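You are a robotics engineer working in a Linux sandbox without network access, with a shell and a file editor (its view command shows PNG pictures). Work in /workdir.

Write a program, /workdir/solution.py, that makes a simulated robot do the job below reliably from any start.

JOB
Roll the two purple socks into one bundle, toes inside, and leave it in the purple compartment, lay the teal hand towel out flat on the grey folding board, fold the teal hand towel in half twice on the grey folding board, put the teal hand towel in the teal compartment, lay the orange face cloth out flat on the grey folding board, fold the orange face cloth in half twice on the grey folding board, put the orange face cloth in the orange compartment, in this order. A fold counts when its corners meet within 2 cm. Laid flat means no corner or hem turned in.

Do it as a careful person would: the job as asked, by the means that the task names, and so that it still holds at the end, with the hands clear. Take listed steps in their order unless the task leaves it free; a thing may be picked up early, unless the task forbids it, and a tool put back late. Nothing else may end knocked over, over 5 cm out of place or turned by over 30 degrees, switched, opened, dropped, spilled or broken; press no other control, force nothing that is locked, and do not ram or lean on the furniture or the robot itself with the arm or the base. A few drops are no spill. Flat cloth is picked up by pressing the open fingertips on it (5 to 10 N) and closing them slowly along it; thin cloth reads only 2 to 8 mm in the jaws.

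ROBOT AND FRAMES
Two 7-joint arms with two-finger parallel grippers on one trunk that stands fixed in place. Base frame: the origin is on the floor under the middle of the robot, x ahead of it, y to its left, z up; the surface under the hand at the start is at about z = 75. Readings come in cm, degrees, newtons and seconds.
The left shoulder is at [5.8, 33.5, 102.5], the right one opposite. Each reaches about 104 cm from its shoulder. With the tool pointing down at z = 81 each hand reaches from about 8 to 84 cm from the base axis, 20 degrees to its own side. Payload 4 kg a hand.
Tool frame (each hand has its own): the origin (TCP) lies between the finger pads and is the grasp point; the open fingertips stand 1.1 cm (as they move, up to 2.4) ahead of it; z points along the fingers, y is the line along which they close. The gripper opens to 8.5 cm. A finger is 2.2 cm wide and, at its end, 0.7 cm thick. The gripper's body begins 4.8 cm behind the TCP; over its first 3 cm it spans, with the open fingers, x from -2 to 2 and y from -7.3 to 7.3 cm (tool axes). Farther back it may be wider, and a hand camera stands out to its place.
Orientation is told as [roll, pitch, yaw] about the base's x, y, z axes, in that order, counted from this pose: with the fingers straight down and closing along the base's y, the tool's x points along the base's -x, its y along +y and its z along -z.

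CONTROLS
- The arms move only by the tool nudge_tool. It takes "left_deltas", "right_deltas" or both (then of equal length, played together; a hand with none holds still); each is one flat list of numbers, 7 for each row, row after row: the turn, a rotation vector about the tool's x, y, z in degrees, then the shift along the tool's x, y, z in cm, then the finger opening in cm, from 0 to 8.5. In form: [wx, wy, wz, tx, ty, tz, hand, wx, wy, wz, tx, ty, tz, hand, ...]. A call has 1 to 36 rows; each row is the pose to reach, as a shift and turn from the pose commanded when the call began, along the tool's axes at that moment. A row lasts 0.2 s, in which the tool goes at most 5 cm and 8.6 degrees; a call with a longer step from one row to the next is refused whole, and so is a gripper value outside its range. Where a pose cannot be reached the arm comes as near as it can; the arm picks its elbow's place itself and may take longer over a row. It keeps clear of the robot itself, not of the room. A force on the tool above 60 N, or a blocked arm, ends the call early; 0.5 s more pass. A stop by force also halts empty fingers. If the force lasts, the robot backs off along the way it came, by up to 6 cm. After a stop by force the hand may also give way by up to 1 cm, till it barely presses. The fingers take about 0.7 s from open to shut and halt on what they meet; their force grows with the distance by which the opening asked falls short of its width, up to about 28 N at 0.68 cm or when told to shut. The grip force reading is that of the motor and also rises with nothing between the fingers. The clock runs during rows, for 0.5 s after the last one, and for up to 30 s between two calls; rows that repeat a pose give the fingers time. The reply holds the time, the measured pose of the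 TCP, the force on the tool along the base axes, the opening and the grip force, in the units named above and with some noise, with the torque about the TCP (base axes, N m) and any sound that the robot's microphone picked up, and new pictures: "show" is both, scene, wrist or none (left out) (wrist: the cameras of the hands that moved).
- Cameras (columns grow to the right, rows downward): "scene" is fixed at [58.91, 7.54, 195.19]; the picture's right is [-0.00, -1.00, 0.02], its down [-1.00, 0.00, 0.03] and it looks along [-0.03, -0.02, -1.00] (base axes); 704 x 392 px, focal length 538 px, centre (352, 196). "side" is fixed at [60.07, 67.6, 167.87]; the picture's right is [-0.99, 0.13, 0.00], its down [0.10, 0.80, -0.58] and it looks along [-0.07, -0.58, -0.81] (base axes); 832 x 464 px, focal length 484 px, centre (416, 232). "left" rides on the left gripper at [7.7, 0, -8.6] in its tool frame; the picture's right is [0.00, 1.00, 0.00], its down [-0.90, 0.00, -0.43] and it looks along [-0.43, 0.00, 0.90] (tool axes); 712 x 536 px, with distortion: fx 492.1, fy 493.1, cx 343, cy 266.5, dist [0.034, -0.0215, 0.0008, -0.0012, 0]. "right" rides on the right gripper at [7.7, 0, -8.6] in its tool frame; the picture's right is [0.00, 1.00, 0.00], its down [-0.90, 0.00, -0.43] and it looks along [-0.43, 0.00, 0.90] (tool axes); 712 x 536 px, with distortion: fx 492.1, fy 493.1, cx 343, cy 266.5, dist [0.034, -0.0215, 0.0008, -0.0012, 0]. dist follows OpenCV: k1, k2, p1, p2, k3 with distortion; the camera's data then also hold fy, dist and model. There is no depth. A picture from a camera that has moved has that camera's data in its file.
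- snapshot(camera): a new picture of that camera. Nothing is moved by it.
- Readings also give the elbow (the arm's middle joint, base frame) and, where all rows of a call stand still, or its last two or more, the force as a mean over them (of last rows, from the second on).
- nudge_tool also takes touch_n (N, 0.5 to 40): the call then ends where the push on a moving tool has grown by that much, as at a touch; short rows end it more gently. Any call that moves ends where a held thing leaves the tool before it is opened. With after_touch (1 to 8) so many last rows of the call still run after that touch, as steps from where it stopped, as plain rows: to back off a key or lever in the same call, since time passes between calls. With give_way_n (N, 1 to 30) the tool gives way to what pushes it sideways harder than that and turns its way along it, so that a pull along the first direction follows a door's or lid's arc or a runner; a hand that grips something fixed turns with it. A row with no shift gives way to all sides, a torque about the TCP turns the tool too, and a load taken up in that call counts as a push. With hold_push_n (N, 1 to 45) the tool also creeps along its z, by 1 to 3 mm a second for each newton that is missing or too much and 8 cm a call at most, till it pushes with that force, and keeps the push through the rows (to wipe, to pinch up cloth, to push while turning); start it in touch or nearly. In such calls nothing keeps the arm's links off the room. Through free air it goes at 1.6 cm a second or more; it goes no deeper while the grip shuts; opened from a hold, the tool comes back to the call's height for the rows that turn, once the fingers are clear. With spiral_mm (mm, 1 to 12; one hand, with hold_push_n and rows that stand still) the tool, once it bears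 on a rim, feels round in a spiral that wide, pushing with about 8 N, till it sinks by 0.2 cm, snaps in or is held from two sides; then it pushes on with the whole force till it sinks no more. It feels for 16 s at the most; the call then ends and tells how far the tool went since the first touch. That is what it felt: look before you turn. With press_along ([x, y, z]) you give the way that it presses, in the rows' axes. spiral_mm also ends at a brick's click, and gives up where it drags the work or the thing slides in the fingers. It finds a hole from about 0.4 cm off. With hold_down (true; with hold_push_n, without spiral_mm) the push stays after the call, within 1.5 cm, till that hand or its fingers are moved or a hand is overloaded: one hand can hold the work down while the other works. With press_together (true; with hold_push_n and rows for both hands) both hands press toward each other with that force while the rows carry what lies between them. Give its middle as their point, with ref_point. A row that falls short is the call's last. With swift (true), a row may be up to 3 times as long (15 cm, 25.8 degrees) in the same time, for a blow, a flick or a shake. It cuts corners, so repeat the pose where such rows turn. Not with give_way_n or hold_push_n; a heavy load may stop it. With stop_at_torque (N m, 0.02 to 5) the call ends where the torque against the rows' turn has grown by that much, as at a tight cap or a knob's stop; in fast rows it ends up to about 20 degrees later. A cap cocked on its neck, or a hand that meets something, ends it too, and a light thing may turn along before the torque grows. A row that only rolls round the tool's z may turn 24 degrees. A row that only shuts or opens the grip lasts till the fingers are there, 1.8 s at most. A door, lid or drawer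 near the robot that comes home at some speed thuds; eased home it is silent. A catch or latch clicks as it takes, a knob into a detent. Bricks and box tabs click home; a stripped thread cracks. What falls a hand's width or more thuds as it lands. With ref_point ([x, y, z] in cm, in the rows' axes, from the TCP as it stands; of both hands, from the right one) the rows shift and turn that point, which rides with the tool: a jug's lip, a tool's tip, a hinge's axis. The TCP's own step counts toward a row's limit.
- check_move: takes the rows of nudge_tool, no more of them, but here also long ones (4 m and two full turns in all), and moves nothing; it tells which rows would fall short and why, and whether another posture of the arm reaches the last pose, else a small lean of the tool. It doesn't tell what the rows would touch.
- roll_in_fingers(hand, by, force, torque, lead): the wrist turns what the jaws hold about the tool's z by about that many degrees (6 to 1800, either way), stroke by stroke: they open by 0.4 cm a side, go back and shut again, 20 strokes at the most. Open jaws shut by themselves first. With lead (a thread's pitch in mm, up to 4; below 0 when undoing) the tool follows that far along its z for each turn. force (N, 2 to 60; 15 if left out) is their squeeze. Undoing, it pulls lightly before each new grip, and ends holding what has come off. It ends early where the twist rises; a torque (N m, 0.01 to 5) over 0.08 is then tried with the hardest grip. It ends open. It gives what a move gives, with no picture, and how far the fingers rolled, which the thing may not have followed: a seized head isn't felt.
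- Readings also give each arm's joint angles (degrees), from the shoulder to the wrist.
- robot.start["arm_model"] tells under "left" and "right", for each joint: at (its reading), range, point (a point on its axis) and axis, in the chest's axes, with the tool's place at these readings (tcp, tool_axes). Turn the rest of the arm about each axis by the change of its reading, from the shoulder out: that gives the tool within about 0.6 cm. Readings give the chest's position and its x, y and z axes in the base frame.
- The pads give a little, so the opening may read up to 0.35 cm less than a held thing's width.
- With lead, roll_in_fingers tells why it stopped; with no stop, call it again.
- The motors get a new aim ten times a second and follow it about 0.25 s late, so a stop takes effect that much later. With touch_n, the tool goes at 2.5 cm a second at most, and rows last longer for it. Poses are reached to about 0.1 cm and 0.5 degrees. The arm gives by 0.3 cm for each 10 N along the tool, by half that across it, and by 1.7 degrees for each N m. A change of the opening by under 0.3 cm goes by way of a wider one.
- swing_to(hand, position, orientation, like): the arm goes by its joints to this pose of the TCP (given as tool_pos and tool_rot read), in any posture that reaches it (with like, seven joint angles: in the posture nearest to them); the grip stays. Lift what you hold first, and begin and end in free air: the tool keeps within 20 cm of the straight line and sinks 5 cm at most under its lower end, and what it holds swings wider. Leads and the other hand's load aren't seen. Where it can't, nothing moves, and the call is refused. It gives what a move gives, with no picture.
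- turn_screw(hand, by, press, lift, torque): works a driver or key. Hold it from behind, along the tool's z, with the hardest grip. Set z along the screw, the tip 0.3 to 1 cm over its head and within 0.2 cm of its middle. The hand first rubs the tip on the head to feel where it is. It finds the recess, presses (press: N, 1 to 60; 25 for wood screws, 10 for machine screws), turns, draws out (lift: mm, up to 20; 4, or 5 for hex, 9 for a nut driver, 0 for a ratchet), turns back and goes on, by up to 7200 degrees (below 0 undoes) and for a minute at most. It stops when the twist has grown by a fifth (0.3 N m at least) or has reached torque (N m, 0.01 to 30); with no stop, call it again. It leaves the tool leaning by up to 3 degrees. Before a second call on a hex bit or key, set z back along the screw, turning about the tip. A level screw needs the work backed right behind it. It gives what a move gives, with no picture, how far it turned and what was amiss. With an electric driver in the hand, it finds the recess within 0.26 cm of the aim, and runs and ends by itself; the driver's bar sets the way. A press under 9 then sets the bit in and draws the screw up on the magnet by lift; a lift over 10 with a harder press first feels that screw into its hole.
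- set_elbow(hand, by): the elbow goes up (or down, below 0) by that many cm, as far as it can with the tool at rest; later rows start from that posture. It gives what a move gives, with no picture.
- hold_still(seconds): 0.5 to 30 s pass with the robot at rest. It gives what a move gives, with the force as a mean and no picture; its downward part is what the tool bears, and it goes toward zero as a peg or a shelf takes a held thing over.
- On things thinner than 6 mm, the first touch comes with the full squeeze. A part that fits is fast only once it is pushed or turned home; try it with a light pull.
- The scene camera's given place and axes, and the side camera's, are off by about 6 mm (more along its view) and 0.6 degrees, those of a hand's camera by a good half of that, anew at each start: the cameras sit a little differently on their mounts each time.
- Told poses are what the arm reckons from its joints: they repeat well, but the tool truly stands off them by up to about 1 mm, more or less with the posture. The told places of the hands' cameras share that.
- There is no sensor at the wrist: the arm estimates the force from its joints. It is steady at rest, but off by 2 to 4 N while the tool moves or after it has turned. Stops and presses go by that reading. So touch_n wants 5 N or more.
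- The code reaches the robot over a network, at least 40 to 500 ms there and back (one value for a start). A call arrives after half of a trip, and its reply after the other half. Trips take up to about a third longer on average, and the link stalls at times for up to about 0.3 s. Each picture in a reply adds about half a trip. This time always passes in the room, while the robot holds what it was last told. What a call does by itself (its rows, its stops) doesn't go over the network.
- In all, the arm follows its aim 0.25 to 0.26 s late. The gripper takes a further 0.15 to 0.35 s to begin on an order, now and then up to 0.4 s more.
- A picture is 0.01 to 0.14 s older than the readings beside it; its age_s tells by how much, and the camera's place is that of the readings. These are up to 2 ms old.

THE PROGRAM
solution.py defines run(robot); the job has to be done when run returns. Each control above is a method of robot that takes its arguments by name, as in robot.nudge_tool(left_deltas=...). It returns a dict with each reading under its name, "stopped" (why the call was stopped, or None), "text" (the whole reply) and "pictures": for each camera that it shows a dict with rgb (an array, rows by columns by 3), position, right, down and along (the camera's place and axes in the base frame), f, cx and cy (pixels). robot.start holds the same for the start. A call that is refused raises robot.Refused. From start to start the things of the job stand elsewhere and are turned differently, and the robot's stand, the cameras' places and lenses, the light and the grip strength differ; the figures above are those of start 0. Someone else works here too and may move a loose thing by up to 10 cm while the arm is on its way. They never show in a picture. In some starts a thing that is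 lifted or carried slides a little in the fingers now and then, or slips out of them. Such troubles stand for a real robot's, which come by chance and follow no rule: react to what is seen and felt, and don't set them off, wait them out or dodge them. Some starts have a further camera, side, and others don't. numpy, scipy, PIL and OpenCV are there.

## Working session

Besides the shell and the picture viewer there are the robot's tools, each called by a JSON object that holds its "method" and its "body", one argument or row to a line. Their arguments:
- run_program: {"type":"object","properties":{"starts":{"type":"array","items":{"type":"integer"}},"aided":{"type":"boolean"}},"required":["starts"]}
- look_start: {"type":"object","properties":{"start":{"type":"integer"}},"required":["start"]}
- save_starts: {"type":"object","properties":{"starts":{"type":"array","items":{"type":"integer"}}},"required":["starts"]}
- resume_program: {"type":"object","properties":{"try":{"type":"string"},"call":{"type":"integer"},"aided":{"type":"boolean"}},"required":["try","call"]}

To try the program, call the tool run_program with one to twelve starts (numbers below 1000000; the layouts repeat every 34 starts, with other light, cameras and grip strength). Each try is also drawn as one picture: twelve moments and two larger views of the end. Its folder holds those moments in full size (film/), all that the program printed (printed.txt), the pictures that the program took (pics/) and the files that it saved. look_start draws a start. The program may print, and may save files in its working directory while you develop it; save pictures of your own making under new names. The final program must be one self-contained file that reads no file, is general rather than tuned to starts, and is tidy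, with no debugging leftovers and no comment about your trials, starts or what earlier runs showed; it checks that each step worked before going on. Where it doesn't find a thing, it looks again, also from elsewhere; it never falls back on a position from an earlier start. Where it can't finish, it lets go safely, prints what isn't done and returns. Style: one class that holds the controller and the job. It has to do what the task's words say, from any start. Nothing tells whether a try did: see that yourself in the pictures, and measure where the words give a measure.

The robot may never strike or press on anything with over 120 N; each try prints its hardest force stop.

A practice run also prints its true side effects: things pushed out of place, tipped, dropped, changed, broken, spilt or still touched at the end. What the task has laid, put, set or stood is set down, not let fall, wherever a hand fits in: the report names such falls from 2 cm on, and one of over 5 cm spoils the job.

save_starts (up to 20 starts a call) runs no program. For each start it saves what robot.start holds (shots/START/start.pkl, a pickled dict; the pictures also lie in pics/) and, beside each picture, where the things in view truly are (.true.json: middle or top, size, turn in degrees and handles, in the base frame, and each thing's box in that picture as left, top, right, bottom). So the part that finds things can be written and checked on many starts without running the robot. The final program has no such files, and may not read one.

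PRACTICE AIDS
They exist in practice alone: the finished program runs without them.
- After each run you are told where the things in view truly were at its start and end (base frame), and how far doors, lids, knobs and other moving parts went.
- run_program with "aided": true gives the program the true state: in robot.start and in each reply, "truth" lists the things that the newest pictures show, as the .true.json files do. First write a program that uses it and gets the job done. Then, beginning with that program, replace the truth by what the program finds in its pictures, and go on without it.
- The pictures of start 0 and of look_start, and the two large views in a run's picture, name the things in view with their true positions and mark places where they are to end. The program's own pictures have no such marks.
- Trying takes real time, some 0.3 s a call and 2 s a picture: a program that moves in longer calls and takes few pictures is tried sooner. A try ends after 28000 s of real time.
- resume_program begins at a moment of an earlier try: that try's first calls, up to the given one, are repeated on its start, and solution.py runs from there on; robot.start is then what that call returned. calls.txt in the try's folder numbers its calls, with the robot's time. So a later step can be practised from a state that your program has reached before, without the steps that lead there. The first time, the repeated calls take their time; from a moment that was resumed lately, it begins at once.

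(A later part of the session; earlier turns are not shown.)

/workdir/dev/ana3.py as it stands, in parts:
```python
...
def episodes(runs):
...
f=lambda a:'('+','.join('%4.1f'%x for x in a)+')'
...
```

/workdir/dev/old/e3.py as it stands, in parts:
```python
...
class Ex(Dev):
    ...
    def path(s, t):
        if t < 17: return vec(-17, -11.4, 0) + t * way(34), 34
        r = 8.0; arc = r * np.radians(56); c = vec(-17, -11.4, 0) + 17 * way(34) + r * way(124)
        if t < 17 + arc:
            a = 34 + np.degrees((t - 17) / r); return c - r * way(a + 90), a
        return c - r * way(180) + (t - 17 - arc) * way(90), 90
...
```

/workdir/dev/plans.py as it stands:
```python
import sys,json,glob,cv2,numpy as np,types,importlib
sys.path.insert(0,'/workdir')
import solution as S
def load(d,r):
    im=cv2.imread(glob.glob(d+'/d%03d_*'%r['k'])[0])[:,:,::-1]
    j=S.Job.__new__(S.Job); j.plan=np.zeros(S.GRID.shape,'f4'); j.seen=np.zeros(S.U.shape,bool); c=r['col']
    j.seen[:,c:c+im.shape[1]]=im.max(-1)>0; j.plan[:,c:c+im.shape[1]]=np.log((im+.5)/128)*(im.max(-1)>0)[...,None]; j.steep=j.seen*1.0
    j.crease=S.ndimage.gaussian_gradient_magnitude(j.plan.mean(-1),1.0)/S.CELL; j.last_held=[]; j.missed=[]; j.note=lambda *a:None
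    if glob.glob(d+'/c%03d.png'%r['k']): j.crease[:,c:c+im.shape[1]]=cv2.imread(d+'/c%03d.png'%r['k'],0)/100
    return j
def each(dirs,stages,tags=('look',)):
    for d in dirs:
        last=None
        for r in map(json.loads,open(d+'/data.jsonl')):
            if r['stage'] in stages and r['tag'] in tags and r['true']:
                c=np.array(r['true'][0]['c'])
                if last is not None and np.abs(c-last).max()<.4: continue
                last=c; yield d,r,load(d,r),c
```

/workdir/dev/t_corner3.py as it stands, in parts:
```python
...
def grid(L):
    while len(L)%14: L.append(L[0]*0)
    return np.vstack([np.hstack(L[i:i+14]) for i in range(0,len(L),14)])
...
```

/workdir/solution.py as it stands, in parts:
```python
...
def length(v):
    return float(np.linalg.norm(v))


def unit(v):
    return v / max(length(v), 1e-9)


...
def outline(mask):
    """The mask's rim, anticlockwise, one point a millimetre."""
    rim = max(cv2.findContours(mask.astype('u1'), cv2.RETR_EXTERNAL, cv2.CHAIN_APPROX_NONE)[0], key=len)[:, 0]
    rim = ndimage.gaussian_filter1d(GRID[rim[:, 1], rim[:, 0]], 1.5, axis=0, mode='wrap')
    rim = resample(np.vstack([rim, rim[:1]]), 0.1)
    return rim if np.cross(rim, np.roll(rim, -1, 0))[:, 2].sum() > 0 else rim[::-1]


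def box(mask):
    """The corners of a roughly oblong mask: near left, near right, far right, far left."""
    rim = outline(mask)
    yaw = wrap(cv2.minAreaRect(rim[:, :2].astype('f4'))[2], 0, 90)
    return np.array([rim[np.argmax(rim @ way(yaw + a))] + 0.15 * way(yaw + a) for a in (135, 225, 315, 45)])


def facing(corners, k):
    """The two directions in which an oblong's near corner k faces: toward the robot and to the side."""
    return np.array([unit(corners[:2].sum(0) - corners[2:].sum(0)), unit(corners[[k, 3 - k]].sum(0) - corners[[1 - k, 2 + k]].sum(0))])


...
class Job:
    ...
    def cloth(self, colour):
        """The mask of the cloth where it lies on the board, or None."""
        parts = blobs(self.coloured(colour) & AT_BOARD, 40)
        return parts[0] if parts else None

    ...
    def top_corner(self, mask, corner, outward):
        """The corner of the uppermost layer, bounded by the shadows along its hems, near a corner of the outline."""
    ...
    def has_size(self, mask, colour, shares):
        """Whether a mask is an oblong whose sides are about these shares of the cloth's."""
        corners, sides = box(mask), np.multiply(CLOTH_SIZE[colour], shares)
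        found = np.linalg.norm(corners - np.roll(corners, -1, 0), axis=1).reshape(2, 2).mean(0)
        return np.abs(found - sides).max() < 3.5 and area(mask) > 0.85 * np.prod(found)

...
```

View /workdir/pics/m.jpg

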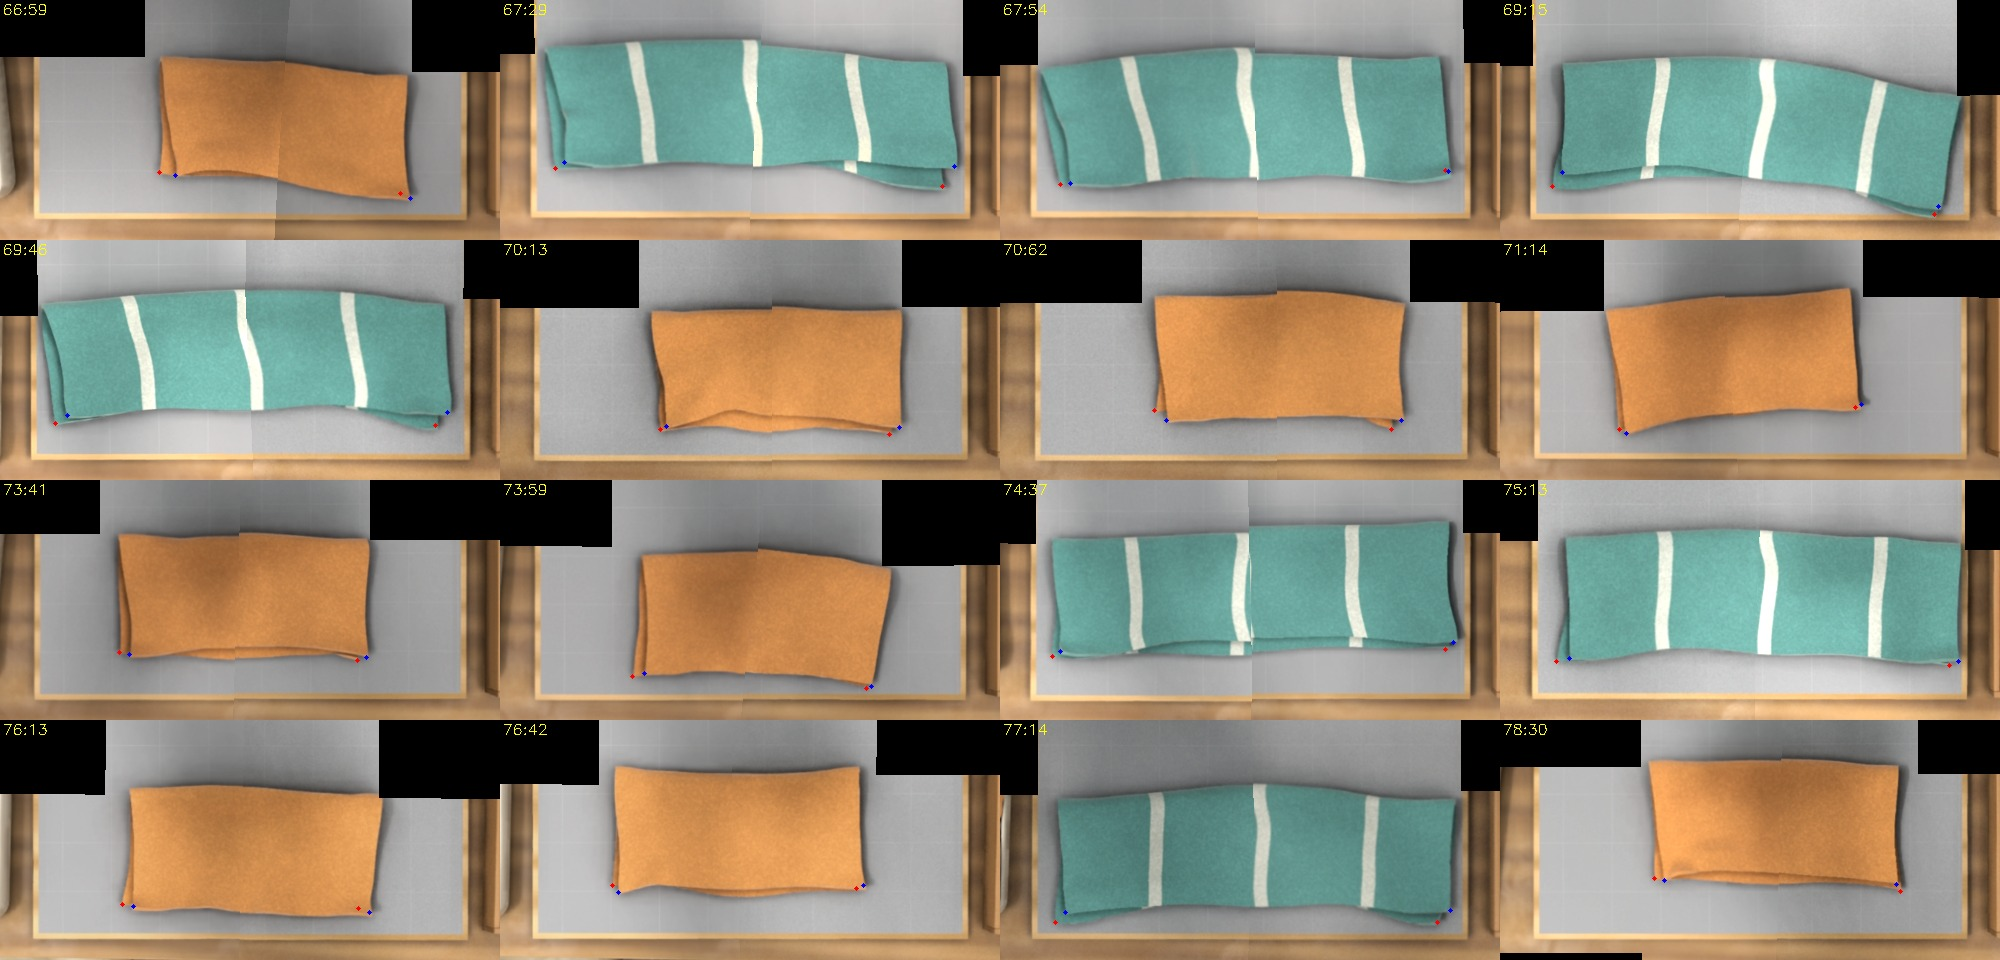

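```bash
cd /workdir/dev; cat > t_half.py <<'E'
from plans import *
from solution import *
from ana3 import episodes,f
import pickle
out_=[]
for d,E in episodes(sys.argv[1:]):
    if d.endswith('60'): continue
    j=load(d,E[0]); flat=box(j.cloth(E[0]['what'])); name=d[-8:].replace('start','')+E[0]['what'][0]; n=0
    for r in E[1:]:
        if 'col' not in r or r['tag']!='look' or r['stage']!='f1': continue
        j=load(d,r); m=j.cloth(r['what']); c=r['c']*[1,1,0]
        if m is None or not j.has_size(m,r['what'],(1,.5)): continue
        rim=outline(m); B=box(m); tops=[]
        for k in (0,1):
            dg=unit(facing(B,k).sum(0)); tops.append(j.top_corner(m,rim[np.argmax(rim@dg)],dg))
        out_.append(dict(name=name+'%03d'%r['k'],n=n,what=r['what'],flat=flat,flat_true=E[0]['c'][[3,0,1,2]],rim=rim,box=B,tops=np.array(tops),base=c[[3,0]],top=c[[2,1]],z=r['c'][[2,1],2])); n+=1
pickle.dump(out_,open('/tmp/half.pkl','wb')); print(len(out_))
E
time python3 t_half.py 011 012 013
```

```text
189
real	1m1.748s
user	0m59.309s
sys	0m2.451s
```

```bash
cd /workdir/dev; cat > t_half2.py <<'E'
import pickle,sys; sys.path.insert(0,'/workdir')
from solution import *
import matplotlib; matplotlib.use('Agg'); import matplotlib.pyplot as plt
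D=pickle.load(open('/tmp/half.pkl','rb')); rows=[]
for x in D:
    rim,B=x['rim'],x['box']; L=length(x['flat'][0]-x['flat'][1])
    for k in (0,1):
        o=facing(B,k); T=x['tops'][k]; near=rim[np.linalg.norm(rim-B[k],axis=1)<3]
        reach=(near@o.T).max(0)-o@T
        far=rim[(np.abs((rim-B[3-k])@o[1]+2)<1.2)&((rim-B[3-k])@o[0]<3)]
        W=(T-far.mean(0))@o[0]
        Wf=length(x['flat'][k]-x['flat'][3-k])
        rows.append([k,x['what']=='teal',x['n'],*(o@(x['base'][k]-x['top'][k])),*(o@(T-x['top'][k])),*reach,W,Wf,length(x['base'][0]-x['base'][1])-L,*(o@(x['flat'][k]-x['base'][k])),x['z'][k]])
R=np.array(rows,float)
fig,a=plt.subplots(2,4,figsize=(20,10)); a=a.ravel()
c=R[:,1]
a[0].scatter(R[:,7],R[:,3]-R[:,5],c=c,s=9); a[0].set_title('reach u vs base-T')
a[1].scatter(R[:,8],R[:,4]-R[:,6],c=R[:,0],s=9); a[1].set_title('reach v vs base-T')
a[2].scatter(R[:,9],R[:,3]-R[:,5],c=c,s=9); a[2].set_title('W vs base-T')
a[3].scatter(R[:,5],R[:,6],c=R[:,14]>2,s=9); a[3].set_title('top err')
a[4].scatter(R[:,2]+.3*c,R[:,11],c=c,s=9); a[4].set_title('base length - flat')
a[5].scatter(R[:,2]+.3*c,R[:,12],c=c,s=9); a[5].set_title('flat-base u')
a[6].scatter(R[:,2]+.3*R[:,0],R[:,13],c=R[:,0],s=9); a[6].set_title('flat-base v')
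a[7].scatter(R[:,7],R[:,9],c=c,s=9); a[7].set_title('reach u vs W')
for x in a: x.grid()
plt.tight_layout(); plt.savefig('/workdir/pics/m.png',dpi=80)
E
python3 t_half2.py
```

```text
Traceback (most recent call last):
  File "/workdir/dev/t_half2.py", line 3, in <module>
    import matplotlib; matplotlib.use('Agg'); import matplotlib.pyplot as plt
    ^^^^^^^^^^^^^^^^^
ModuleNotFoundError: No module named 'matplotlib'
```

```bash
cd /workdir/dev; cat > plot.py <<'E'
import cv2,numpy as np
COL=[(0,120,255),(160,140,0),(200,0,200),(0,0,0)]
def panel(x,y,c,title,lim=None,S=440):
    x,y=np.asarray(x,float),np.asarray(y,float); im=np.full((S,S,3),255,'u1')
    (x0,x1),(y0,y1)=lim or [(np.floor(np.percentile(q,.5)),np.ceil(np.percentile(q,99.5))) for q in (x,y)]
    P=lambda a,b:(int(25+(a-x0)/(x1-x0)*(S-35)),int(S-20-(b-y0)/(y1-y0)*(S-45)))
    for g in np.arange(np.ceil(x0),x1+.01): cv2.line(im,P(g,y0),P(g,y1),(200,)*3); cv2.putText(im,'%g'%g,(P(g,y0)[0]-6,S-5),0,.4,0)
    for g in np.arange(np.ceil(y0),y1+.01): cv2.line(im,P(x0,g),P(x1,g),(200,)*3); cv2.putText(im,'%g'%g,(2,P(x0,g)[1]+4),0,.4,0)
    for a,b,k in zip(np.clip(x,x0,x1),np.clip(y,y0,y1),c): cv2.circle(im,P(a,b),2,COL[int(k)%4],-1)
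    cv2.putText(im,title,(30,15),0,.5,0); return im
def show(ims,cols):
    while len(ims)%cols: ims.append(ims[0]*0)
    cv2.imwrite('/workdir/pics/m.png',np.vstack([np.hstack(ims[i:i+cols]) for i in range(0,len(ims),cols)]))
E
python3 - <<'E'
s=open('t_half2.py').read()
s=s.replace("import matplotlib; matplotlib.use('Agg'); import matplotlib.pyplot as plt","from plot import *")
s=s[:s.index('fig,a=')]+'''c=R[:,1]
show([panel(R[:,7],R[:,3]-R[:,5],c,'reach u vs base-T',((-1,4),(-3,4))),panel(R[:,8],R[:,4]-R[:,6],R[:,0],'reach v vs base-T',((-1,4),(-3,4))),panel(R[:,9],R[:,3]-R[:,5],c,'W vs base-T',((9,15),(-3,4))),panel(R[:,5],R[:,6],R[:,14]>2,'top err',((-3,2),(-3,2))),
panel(R[:,2]+.3*c,R[:,11],c,'base length - flat'),panel(R[:,2]+.3*c,R[:,12],c,'flat-base u')],3)
'''
open('t_half2.py','w').write(s)
E
python3 t_half2.py
```

```text
(no output)
```

View /workdir/pics/m.png

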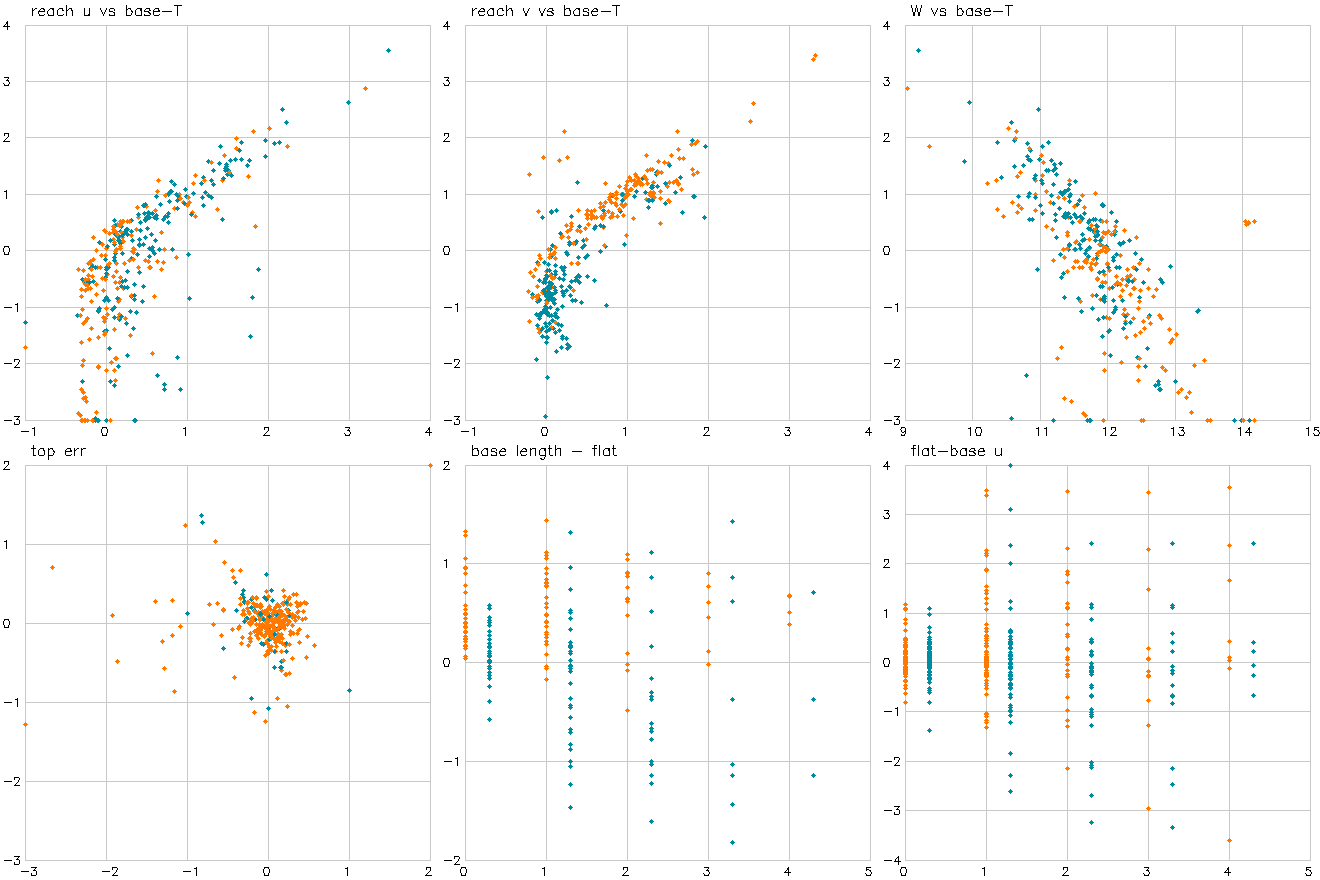

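```bash
cd /workdir/dev; cat > ana11.py <<'E'
import sys,json,glob,numpy as np
from ana3 import episodes,spread,f
R=[]
for d,E in episodes(sys.argv[1:]):
    name=d[-2:]+E[0]['what'][0]+'%03d'%E[0]['k']; P=E[1]['P']
    T=[x for x in E if x['stage']=='f1']; pi=[x for x in T if x['tag']=='pinched']; pu=[x for x in T if x['tag']=='put']; af=[x for x in T if x['tag']=='look']
    if not(pi and pu and af): print(name,'--'); continue
    b=E[0]['c']; pi,pu,af=pi[-1],pu[0],af[0]
    for h,far,near in (('left',2,3),('right',1,0)):
        a=b[far]-b[near]; a[2]=0; a/=np.linalg.norm(a); n=np.cross([0,0,1],a)*(1 if h=='left' else -1)
        L=lambda q:np.array([q@a,q@n,q[2]])
        g=np.array(pi['tips'][h]); q=np.array(pu['tips'][h])
        o=L(b[far]-g); e=L(af['c'][far]-q); r=(e-o*[-1,1,0])[:2]
        R.append((name[2],r[0],name,h[0],'far u %4.1f'%b[far][0],'off',f(o[:2]),'pin',f(L(pi['c'][far]-g)),'o%.2f %.2f'%(pi['opening'][h],pu['opening'][h]),'put',f(L(pu['c'][far]-q)),'z%.1f'%q[2],'res',f(r),'z%.1f'%af['c'][far][2],'base moved',f(L(af['c'][near]-b[near])[:2]),'err %.1f'%((af['c'][far]-af['c'][near])@a)))
for r in sorted(R): print(*r[2:])
E
python3 ana11.py 013
```

```text
68o055 --
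73o018 --
77t040 --
70o029 r far u 11.1 off ( 2.3, 2.3) pin ( 0.1, 1.7,-0.5) o0.29 0.29 put ( 0.1, 1.7,-0.1) z1.7 res (-4.3,-0.6) z0.8 base moved ( 0.9, 0.9) err -4.6
70o029 l far u 10.6 off ( 2.5, 1.9) pin (-0.1, 1.0, 0.3) o0.68 0.32 put ( 0.0, 1.0, 0.4) z1.6 res (-1.7,-0.4) z1.1 base moved ( 1.0, 0.1) err -2.5
78o008 l far u  8.6 off ( 2.4, 1.9) pin (-0.2, 0.2, 0.3) o0.60 0.23 put (-0.0, 0.2, 0.3) z1.6 res (-1.3,-2.3) z0.8 base moved (-0.6, 0.1) err -1.0
66o018 l far u  9.0 off ( 2.5, 1.9) pin (-0.2, 1.1, 0.4) o0.75 0.40 put (-0.0, 1.1, 0.5) z1.7 res (-1.3,-0.6) z2.0 base moved (-0.4, 0.0) err -1.5
70o058 l far u 10.7 off ( 2.7, 2.1) pin ( 0.1, 1.8,-0.3) o0.53 0.53 put ( 0.2, 1.7,-0.1) z1.6 res (-0.8,-0.7) z1.5 base moved ( 0.3, 0.2) err -1.0
66o055 l far u  9.8 off ( 2.3, 1.9) pin ( 0.1, 1.2, 1.7) o0.40 0.36 put (-0.0, 1.2, 1.8) z1.7 res (-0.6,-1.0) z1.3 base moved ( 0.0, 0.0) err -0.2
71o039 l far u  9.1 off ( 2.4, 1.9) pin (-0.1, 1.2, 0.5) o0.60 0.40 put (-0.0, 1.2, 0.8) z1.6 res (-0.6, 0.2) z1.5 base moved (-0.4, 0.2) err -0.4
76o037 l far u 10.2 off ( 2.6, 2.0) pin ( 0.0, 1.4, 1.1) o0.32 0.32 put (-0.1, 1.3, 1.1) z1.7 res (-0.5,-0.6) z1.1 base moved ( 0.1, 0.2) err -0.6
78o052 l far u 10.8 off ( 2.3, 1.9) pin ( 0.1, 1.8,-0.4) o0.44 0.44 put ( 0.1, 1.8,-0.2) z1.4 res (-0.5,-0.3) z1.7 base moved ( 0.5, 0.3) err -0.7
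68o017 r far u  9.9 off ( 1.7, 2.0) pin (-0.2, 1.0, 0.3) o0.63 0.48 put (-0.1, 1.0, 0.5) z1.5 res (-0.4,-0.8) z1.9 base moved ( 0.7, 0.3) err 0.0
73o037 r far u  8.5 off ( 2.0, 2.1) pin (-0.2, 1.0,-0.1) o0.66 0.28 put (-0.0, 1.1, 0.0) z1.6 res (-0.4,-0.2) z1.4 base moved (-0.1, 0.1) err 0.4
78o027 l far u 11.3 off ( 2.3, 2.1) pin (-0.0,-0.2, 0.5) o0.44 0.44 put (-0.1,-0.3, 0.6) z1.5 res (-0.3,-0.5) z1.3 base moved ( 0.1, 0.1) err -0.1
78o052 r far u  9.8 off ( 1.9, 1.9) pin (-0.2, 1.0, 0.7) o0.83 0.47 put (-0.2, 0.8, 0.2) z1.5 res (-0.3,-0.3) z1.5 base moved ( 0.2, 0.2) err 0.2
76o010 l far u  8.8 off ( 2.6, 1.9) pin ( 0.2, 1.7,-0.3) o0.49 0.43 put ( 0.1, 1.7,-0.3) z1.6 res (-0.2,-0.3) z2.4 base moved ( 0.1, 0.3) err -0.2
76o010 r far u  8.3 off ( 2.6, 1.7) pin ( 0.1, 1.7,-0.2) o0.40 0.40 put ( 0.1, 1.8,-0.2) z1.6 res (-0.2, 0.0) z1.9 base moved (-0.4, 0.1) err -0.3
71o039 r far u 10.0 off ( 2.3, 2.0) pin ( 0.1, 2.0, 0.0) o0.52 0.56 put ( 0.1, 2.1,-0.0) z1.6 res (-0.1,-0.3) z2.2 base moved (-0.0, 0.1) err -0.0
68o017 l far u 10.0 off ( 2.0, 2.1) pin (-0.1, 1.0, 1.5) o0.39 0.36 put (-0.1, 0.8, 1.6) z1.6 res (-0.1,-0.4) z1.3 base moved (-0.1,-0.0) err 0.8
71o008 r far u 10.6 off ( 2.5, 2.2) pin ( 0.1, 2.0,-0.2) o0.52 0.48 put ( 0.1, 2.0,-0.2) z1.5 res (-0.0,-0.6) z2.0 base moved ( 0.0, 0.0) err 0.2
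66o055 r far u  8.6 off ( 2.5, 2.3) pin ( 0.0, 0.6, 0.8) o0.48 0.48 put (-0.1, 0.7, 0.8) z1.4 res ( 0.0,-0.3) z1.7 base moved (-0.4, 0.1) err 0.2
78o027 r far u 10.2 off ( 2.1, 1.6) pin ( 0.0, 1.6, 1.0) o0.29 0.29 put (-0.1, 1.6, 1.0) z1.6 res ( 0.1,-1.1) z1.2 base moved (-0.1, 0.1) err 0.7
71o008 l far u  8.5 off ( 2.3, 1.9) pin ( 0.0, 1.3, 0.1) o0.44 0.36 put (-0.0, 1.2, 0.1) z1.5 res ( 0.2, 0.4) z1.7 base moved (-0.4, 0.3) err 0.4
78o008 r far u 11.1 off ( 1.9, 2.0) pin ( 0.3, 1.9,-0.5) o0.65 0.47 put ( 0.4, 1.6,-0.7) z1.4 res ( 0.6,-1.1) z2.1 base moved ( 0.9, 0.4) err 0.7
73o037 l far u  9.6 off ( 2.2, 2.2) pin ( 0.1, 2.0,-0.5) o0.32 0.28 put ( 0.2, 2.0,-0.3) z1.4 res ( 0.6, 0.2) z1.8 base moved (-0.1,-0.0) err 1.4
76o037 r far u 11.2 off ( 2.6, 1.6) pin (-0.0, 1.5,-0.0) o0.36 0.36 put ( 0.1, 1.5, 0.0) z1.6 res ( 0.9,-0.9) z1.9 base moved ( 0.1, 0.1) err 1.0
73o053 r far u  7.0 off ( 2.1, 2.0) pin (-0.2, 2.1, 0.9) o0.63 0.28 put (-0.1, 2.0, 1.2) z1.5 res ( 0.9,-0.0) z0.9 base moved ( 0.2, 0.2) err 1.3
66o018 r far u 10.3 off ( 2.4, 2.3) pin ( 0.2, 2.0,-0.3) o0.40 0.40 put ( 0.2, 2.0,-0.0) z1.6 res ( 0.9,-0.5) z1.6 base moved ( 0.2, 0.0) err 1.1
70o008 l far u  8.5 off ( 2.7, 2.3) pin (-0.0, 1.0, 0.4) o0.55 0.29 put ( 0.0, 0.9, 0.3) z1.4 res ( 1.0, 0.0) z1.0 base moved (-0.4, 0.1) err 1.2
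70o058 r far u  9.1 off ( 2.2, 2.0) pin ( 0.0, 1.2, 1.1) o0.48 0.24 put (-0.0, 1.2, 1.1) z1.6 res ( 1.0,-0.1) z1.6 base moved (-0.3, 0.1) err 1.9
73o053 l far u  8.3 off ( 1.8, 1.9) pin (-0.1, 1.3, 0.8) o0.59 0.21 put (-0.1, 1.3, 0.9) z1.4 res ( 1.2, 0.1) z1.2 base moved (-0.0, 0.1) err 2.1
70o008 r far u  9.5 off ( 2.2, 1.9) pin (-0.2, 0.7, 0.6) o0.65 0.20 put (-0.1, 0.8, 0.9) z1.5 res ( 1.3,-0.6) z1.6 base moved ( 0.1, 0.1) err 1.6
75t009 r far u  8.4 off ( 2.1, 2.4) pin ( 0.1, 0.4, 1.0) o0.56 0.56 put (-0.0, 0.8, 1.1) z1.4 res (-0.1,-0.8) z1.8 base moved (-0.1, 0.1) err 0.4
74t034 l far u  9.8 off ( 2.5, 1.9) pin ( 0.1, 1.6,-0.3) o0.57 0.53 put ( 0.1, 1.7,-0.3) z1.5 res (-0.0,-0.0) z2.0 base moved ( 0.0, 0.0) err 0.5
67t010 r far u 10.4 off ( 2.8, 1.8) pin ( 0.2, 1.6,-0.2) o0.52 0.52 put ( 0.2, 1.6,-0.3) z1.6 res ( 0.1,-0.5) z1.7 base moved (-0.2, 0.1) err -0.3
74t008 l far u  9.0 off ( 2.3, 2.0) pin ( 0.2, 0.8, 2.3) o0.36 0.27 put (-0.1, 0.8, 2.3) z1.5 res ( 0.2,-0.4) z1.1 base moved ( 0.1, 0.1) err 0.7
67t050 r far u 10.1 off ( 2.3, 2.0) pin ( 0.1, 1.9, 0.0) o0.41 0.41 put ( 0.2, 1.9, 0.2) z1.4 res ( 0.4,-0.9) z2.7 base moved ( 0.1, 0.2) err -0.0
69t042 l far u  8.2 off ( 2.1, 1.8) pin (-0.1, 1.2, 1.2) o0.65 0.25 put (-0.0, 1.2, 1.2) z1.4 res ( 0.4,-0.6) z1.4 base moved (-0.1, 0.0) err 0.7
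75t028 l far u  9.6 off ( 2.1, 1.9) pin ( 0.0, 1.7, 1.1) o0.73 0.32 put (-0.0, 1.6, 1.1) z1.6 res ( 0.4,-0.4) z1.2 base moved (-0.1, 0.0) err 0.9
74t034 r far u 10.1 off ( 2.1, 1.6) pin ( 0.0, 1.2, 0.9) o0.27 0.27 put (-0.1, 1.1, 0.8) z1.6 res ( 0.6,-0.3) z1.4 base moved ( 0.5, 0.2) err 0.7
67t026 l far u 10.8 off ( 2.2, 1.7) pin (-0.1, 1.0, 0.6) o0.63 0.33 put ( 0.0, 0.9, 0.7) z1.5 res ( 0.6, 0.1) z1.3 base moved ( 0.2, 0.1) err 0.6
67t050 l far u  8.4 off ( 2.2, 2.0) pin ( 0.0, 1.0, 0.8) o0.59 0.37 put ( 0.1, 1.0, 0.9) z1.8 res ( 0.7, 0.5) z1.2 base moved ( 0.1, 0.3) err 0.8
67t010 l far u  9.1 off ( 2.1, 2.1) pin ( 0.1, 1.7, 1.1) o0.22 0.22 put (-0.0, 1.7, 1.1) z1.6 res ( 1.0,-0.4) z1.6 base moved (-0.3,-0.0) err 1.3
75t009 l far u 10.2 off ( 2.4, 2.0) pin ( 0.1, 1.6, 0.9) o0.24 0.24 put (-0.1, 1.6, 1.0) z1.4 res ( 1.0,-0.6) z1.5 base moved (-0.1,-0.0) err 1.4
69t042 r far u  9.3 off ( 2.2, 1.6) pin (-0.0, 1.2, 0.6) o0.25 0.25 put ( 0.0, 1.2, 0.6) z1.6 res ( 1.3, 0.3) z1.0 base moved ( 0.0, 0.0) err 1.4
74t008 r far u  8.0 off ( 2.0, 1.5) pin (-0.0, 1.8, 0.7) o0.44 0.40 put (-0.1, 1.8, 0.8) z1.7 res ( 1.5, 0.1) z1.3 base moved (-0.2, 0.1) err 2.0
69t011 l far u  9.8 off ( 2.1, 1.8) pin (-0.1, 1.2, 0.8) o0.20 0.15 put (-0.1, 1.1, 0.7) z1.4 res ( 1.5, 0.2) z1.5 base moved (-0.1,-0.0) err 2.0
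75t028 r far u  9.5 off ( 2.3, 2.1) pin ( 0.1, 1.1, 1.2) o0.73 0.24 put ( 0.0, 1.3, 1.0) z1.6 res ( 1.6,-0.7) z1.4 base moved (-0.2,-0.1) err 2.3
69t011 r far u  6.2 off ( 2.4, 1.7) pin (-0.0, 1.5, 1.3) o0.55 0.25 put ( 0.0, 1.5, 1.2) z1.6 res ( 1.6,-0.6) z1.3 base moved (-0.1, 0.0) err 1.6
77t008 l far u  8.5 off ( 2.5, 1.9) pin ( 0.1, 0.6, 1.1) o0.29 0.25 put (-0.0, 0.7, 1.1) z1.7 res ( 1.8,-0.8) z1.1 base moved (-0.1,-0.0) err 2.1
67t026 r far u  8.5 off ( 2.4, 1.8) pin ( 0.2, 1.2, 1.0) o0.15 0.15 put (-0.0, 1.3, 1.0) z1.5 res ( 2.1, 0.0) z1.1 base moved (-0.1, 0.0) err 2.0
77t008 r far u  8.0 off ( 2.0, 2.0) pin ( 0.2, 1.7, 0.0) o0.51 0.25 put ( 0.1, 1.7, 0.0) z1.6 res ( 2.2,-0.3) z1.9 base moved (-0.3,-0.2) err 2.6
```

```bash
cd /workdir/dev; cat ana8.py; grep -A6 STROKE ../runs/013_start74/log.txt | head -24 | cut -c1-230
```

```text
import sys,json,glob,re,numpy as np
from ana3 import episodes,spread,f
rows=[]
for d,E in episodes(sys.argv[2:]):
    L={int(m.group(1)):l for l in open(d+'/log.txt') if 'hold_push_n' in l and l[0]=='[' for m in [re.search(r'#(\d+)\]',l)]}
    for i,x in enumerate(E):
        if x['tag']!='stroke' or x['stage']!=sys.argv[1]: continue
        y=[y for y in E[i+1:] if 'col' in y]
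        if not y: continue
        y=y[0]; n=[k for k in L if x['n']<k<y['n']]
        if not n: continue
        for h,v in x['strokes'].items():
            sh=np.array(v[-1]); e=sh/np.linalg.norm(sh); m=re.search(r' %s \[([^\]]*)\] F \[([^\]]*)\]'%h[0],L[n[0]]); z=float(m.group(1).split()[2])-2.4
            ids=([3,2] if h=='left' else [0,1]) if x['stage']=='f1' else ([0,1,2,3] if h=='right' else [3,2,1,0])
            D=(y['c']-x['c'])[ids]@e; cmd=np.linalg.norm(sh)+(.5 if len(v)==3 else .3)
            rows.append((h[0],'z%.1f'%z,d[-2:]+x['what'][0],'p%d'%x['P']['push'],'F%s'%m.group(2).split()[2],f(sh[:2]),'zt%.1f'%x['c'][ids[-1]][2],'share',f(D/cmd)))
for r in sorted(rows): print(*r)
[180.0  673 #63] STROKE {'right': [-2.0, 0.4]}
[182.8  676 #64]  . nudge swift 7 l [-1.9 36.3 26.9] F [0 0 0] o8.53 j -34,28,-25,80,-13,78,104 7 r [ -9.7 -17.5   7.3] F [0 0 0] o0.00 j 9,30,-14,111,11,38,58
[184.1  678 #65]  . nudge  3 r [ -9.6 -17.4   3.3] F [0 0 2] o0.00 j 11,35,-12,112,13,33,56
[187.3  690 #66]  . nudge hold_push_n 13 r [-12.2 -16.9   3.2] F [3 0 3] o0.00 j 13,34,-12,117,13,30,54
[188.6  693 #67]  . nudge  3 r [-12.2 -16.9   9.1] F [1 0 0] o0.00 j 10,26,-15,114,10,40,56
[190.7  698 #68]  . nudge swift,show 7 l [-12.9  21.   25. ] F [ 1  0 -1] o8.53 j -26,12,-32,107,-21,61,95 7 r [-13.1 -20.8  24.9] F [-1  0 -1] o8.53 j -25,11,-25,107,-22,64,101
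[190.7  699 #68] TRUE look d12 [[-15.0, 19.2, 0.5], [-14.3, 18.2, 1.1], [-14.8, -19.5, 1.3], [-16.0, -18.2, 1.8]] open 0.5 top 2.2
--
[190.7  699 #68] STROKE {'right': [-1.2, -0.3]}
[193.5  703 #69]  . nudge swift 7 l [-1.7 36.2 26.9] F [-1  1  0] o8.53 j -33,28,-25,79,-13,79,104 7 r [-11.5 -16.7   7.3] F [1 0 0] o0.00 j 10,29,-16,113,12,38,55
[194.8  705 #70]  . nudge  3 r [-11.3 -16.7   3.4] F [0 0 1] o0.00 j 12,34,-13,115,15,31,53
[197.6  715 #71]  . nudge hold_push_n 11 r [-12.9 -17.1   3.2] F [1 1 2] o0.00 j 12,33,-13,118,15,29,52
[198.8  718 #72]  . nudge  3 r [-13.  -17.1   9.2] F [0 0 0] o0.00 j 9,26,-17,115,12,40,55
[200.9  723 #73]  . nudge swift,show 7 l [-12.9  20.9  24.9] F [-1  0 -2] o8.53 j -26,12,-32,107,-21,61,96 7 r [-13.2 -20.9  24.9] F [-2  0  0] o8.53 j -28,11,-27,108,-22,63,101
[200.9  723 #73] TRUE look d13 [[-15.0, 19.2, 0.5], [-14.3, 18.2, 1.1], [-15.3, -19.4, 1.4], [-16.1, -18.3, 1.7]] open 0.49 top 2.2
--
[665.6 2584 #236] STROKE {'left': [-0.9, -0.4]}
[668.2 2587 #237]  . nudge swift 7 l [-10.4  15.7   7.3] F [1 1 1] o0.00 j 13,32,-19,108,15,41,48 7 r [ -1.9 -36.4  26.9] F [-1  0  1] o8.48 j -43,31,-35,78,-7,79,101
[669.5 2589 #238]  . nudge  3 l [-10.4  15.8   3.3] F [2 0 1] o0.00 j 14,37,-17,110,18,35,47
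[672.1 2599 #239]  . nudge hold_push_n 10 l [-11.6  15.2   3. ] F [4 2 3] o0.00 j 16,36,-16,112,18,33,45
[673.5 2604 #240]  . nudge  3 l [-11.7  15.3   9. ] F [1 0 0] o0.00 j 13,30,-20,109,14,43,48
[675.6 2609 #241]  . nudge swift,show 7 l [-12.5  21.5  24.9] F [-1  1  1] o8.53 j -30,13,-35,106,-20,61,95 7 r [-12.3 -21.5  25. ] F [ 0 -1  0] o8.48 j -39,14,-42,106,-17,62,96
[675.6 2609 #241] TRUE look d38 [[-13.2, -20.4, 1.4], [-13.9, -19.6, 0.9], [-14.8, 19.8, 0.3], [-15.7, 17.9, 2.0]] open 0.52 top 2.1
--
```

```bash
cd /workdir/dev; python3 ana8.py f1 013 | cut -c1-100
```

```text
l z0.6 74t p3 F3 (-0.9,-0.4) zt2.0 share ( 0.1, 1.2)
l z0.6 76o p3 F3 ( 2.2,-0.3) zt0.6 share ( 0.7, 0.9)
l z0.7 67t p2 F3 (-1.4,-0.4) zt1.6 share ( 0.4, 0.8)
l z0.7 68o p3 F2 (-0.9,-0.1) zt1.3 share ( 0.1, 0.8)
l z0.7 69t p3 F3 (-1.2,-0.2) zt1.6 share ( 0.2, 0.6)
l z0.7 70o p3 F1 ( 0.8,-0.9) zt1.4 share ( 0.4, 0.6)
l z0.7 71o p2 F2 ( 1.6,-0.2) zt1.5 share ( 0.6, 0.6)
l z0.7 71o p2 F2 (-0.2,-0.8) zt1.7 share ( 0.1, 1.2)
l z0.7 71o p2 F2 (-1.0,-0.3) zt1.8 share ( 0.8, 0.8)
l z0.7 73o p2 F1 ( 1.1, 0.3) zt1.6 share (-0.0, 1.0)
l z0.7 73o p2 F2 (-1.2,-0.4) zt1.6 share ( 0.1, 0.9)
l z0.7 73o p2 F2 (-1.3,-0.5) zt1.8 share ( 0.0, 0.9)
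l z0.7 74t p3 F2 ( 0.9, 0.6) zt2.0 share ( 0.0, 0.7)
l z0.7 75t p2 F3 (-0.7, 0.0) zt1.2 share ( 0.2, 0.7)
l z0.7 75t p2 F3 (-1.4, 0.0) zt1.5 share ( 0.2, 0.8)
l z0.7 77t p3 F2 ( 1.2, 0.4) zt1.1 share ( 0.1, 0.9)
l z0.7 77t p3 F4 (-3.4, 0.1) zt1.1 share ( 0.2, 0.7)
l z0.7 78o p3 F4 ( 2.3, 0.7) zt0.5 share ( 0.3, 0.8)
l z0.8 69t p3 F2 (-1.2,-0.0) zt1.7 share ( 0.7, 0.6)
l z0.8 69t p3 F2 (-2.0,-0.2) zt1.5 share ( 0.5, 0.7)
l z0.8 70o p2 F3 ( 1.4, 0.1) zt1.1 share ( 0.4, 0.7)
l z0.8 70o p3 F3 (-1.1, 0.2) zt1.0 share ( 0.6, 1.0)
l z0.8 71o p2 F1 ( 1.1, 0.5) zt1.6 share ( 0.3, 0.6)
l z0.8 73o p2 F2 (-1.9,-0.0) zt1.2 share ( 0.5, 1.3)
l z0.8 76o p3 F3 (-1.5, 0.4) zt1.1 share ( 0.5, 0.8)
l z0.8 77t p3 F2 (-1.1, 0.2) zt1.1 share ( 0.2, 0.5)
l z0.8 78o p3 F3 (-2.2, 0.9) zt0.8 share ( 0.2, 0.8)
l z0.8 78o p3 F5 ( 0.9, 1.9) zt1.1 share ( 0.4, 0.9)
l z0.9 66o p2 F2 ( 1.2, 0.6) zt2.0 share ( 0.2, 0.7)
l z1.2 67t p3 F4 (-0.4,-0.9) zt1.2 share ( 0.2, 1.0)
r z0.7 66o p2 F1 ( 0.9, 0.1) zt1.7 share ( 0.3, 0.9)
r z0.7 66o p2 F1 (-1.2,-0.4) zt1.7 share ( 0.2, 0.6)
r z0.7 67t p3 F2 (-1.2,-0.5) zt1.1 share ( 0.0, 0.2)
r z0.7 67t p3 F2 (-1.8, 0.3) zt1.1 share ( 0.7, 0.7)
r z0.7 67t p3 F4 (-0.6,-0.6) zt2.7 share ( 0.1, 0.2)
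r z0.7 69t p3 F2 (-0.8,-0.3) zt1.0 share ( 0.1, 0.4)
r z0.7 75t p2 F1 (-1.4,-0.7) zt1.5 share ( 0.1, 0.5)
r z0.7 75t p2 F3 (-2.2,-0.5) zt1.4 share ( 0.5, 0.7)
r z0.7 76o p3 F2 (-0.9,-0.7) zt1.9 share ( 0.3, 0.8)
r z0.7 78o p3 F1 (-0.6,-2.6) zt1.2 share ( 0.0, 1.0)
r z0.7 78o p3 F5 (-0.5,-0.7) zt2.1 share ( 0.0, 0.5)
r z0.8 66o p2 F1 (-0.8,-0.2) zt1.6 share ( 0.1, 0.6)
r z0.8 69t p3 F3 (-1.2, 0.4) zt1.0 share ( 0.8, 0.9)
r z0.8 69t p3 F4 (-0.4,-0.6) zt1.3 share ( 0.0, 0.2)
r z0.8 70o p3 F2 (-1.6, 0.3) zt1.6 share ( 0.5, 1.0)
r z0.8 70o p3 F3 (-1.5,-0.1) zt1.6 share ( 0.7, 0.9)
r z0.8 73o p2 F2 (-1.1, 0.6) zt0.9 share ( 0.2, 0.9)
r z0.8 74t p2 F2 (-1.2,-0.3) zt1.3 share ( 0.1, 0.3)
r z0.8 74t p2 F3 (-2.0, 0.4) zt1.3 share ( 0.4, 0.7)
r z0.8 77t p3 F2 (-2.6,-0.1) zt1.9 share ( 0.6, 0.9)
r z0.8 77t p3 F3 (-1.5,-0.4) zt1.4 share ( 0.1, 0.3)
r z0.8 78o p3 F1 (-0.9, 2.0) zt0.4 share ( 0.5, 1.0)
r z0.9 70o p2 F2 ( 3.8, 0.1) zt0.8 share ( 0.2, 0.9)
r z0.9 70o p3 F2 (-0.7,-0.4) zt1.8 share ( 0.2, 0.6)
r z0.9 76o p2 F1 ( 0.4, 0.6) zt1.9 share ( 0.0, 0.4)
r z1.0 69t p3 F2 (-1.4,-0.0) zt1.3 share ( 0.2, 0.5)
```

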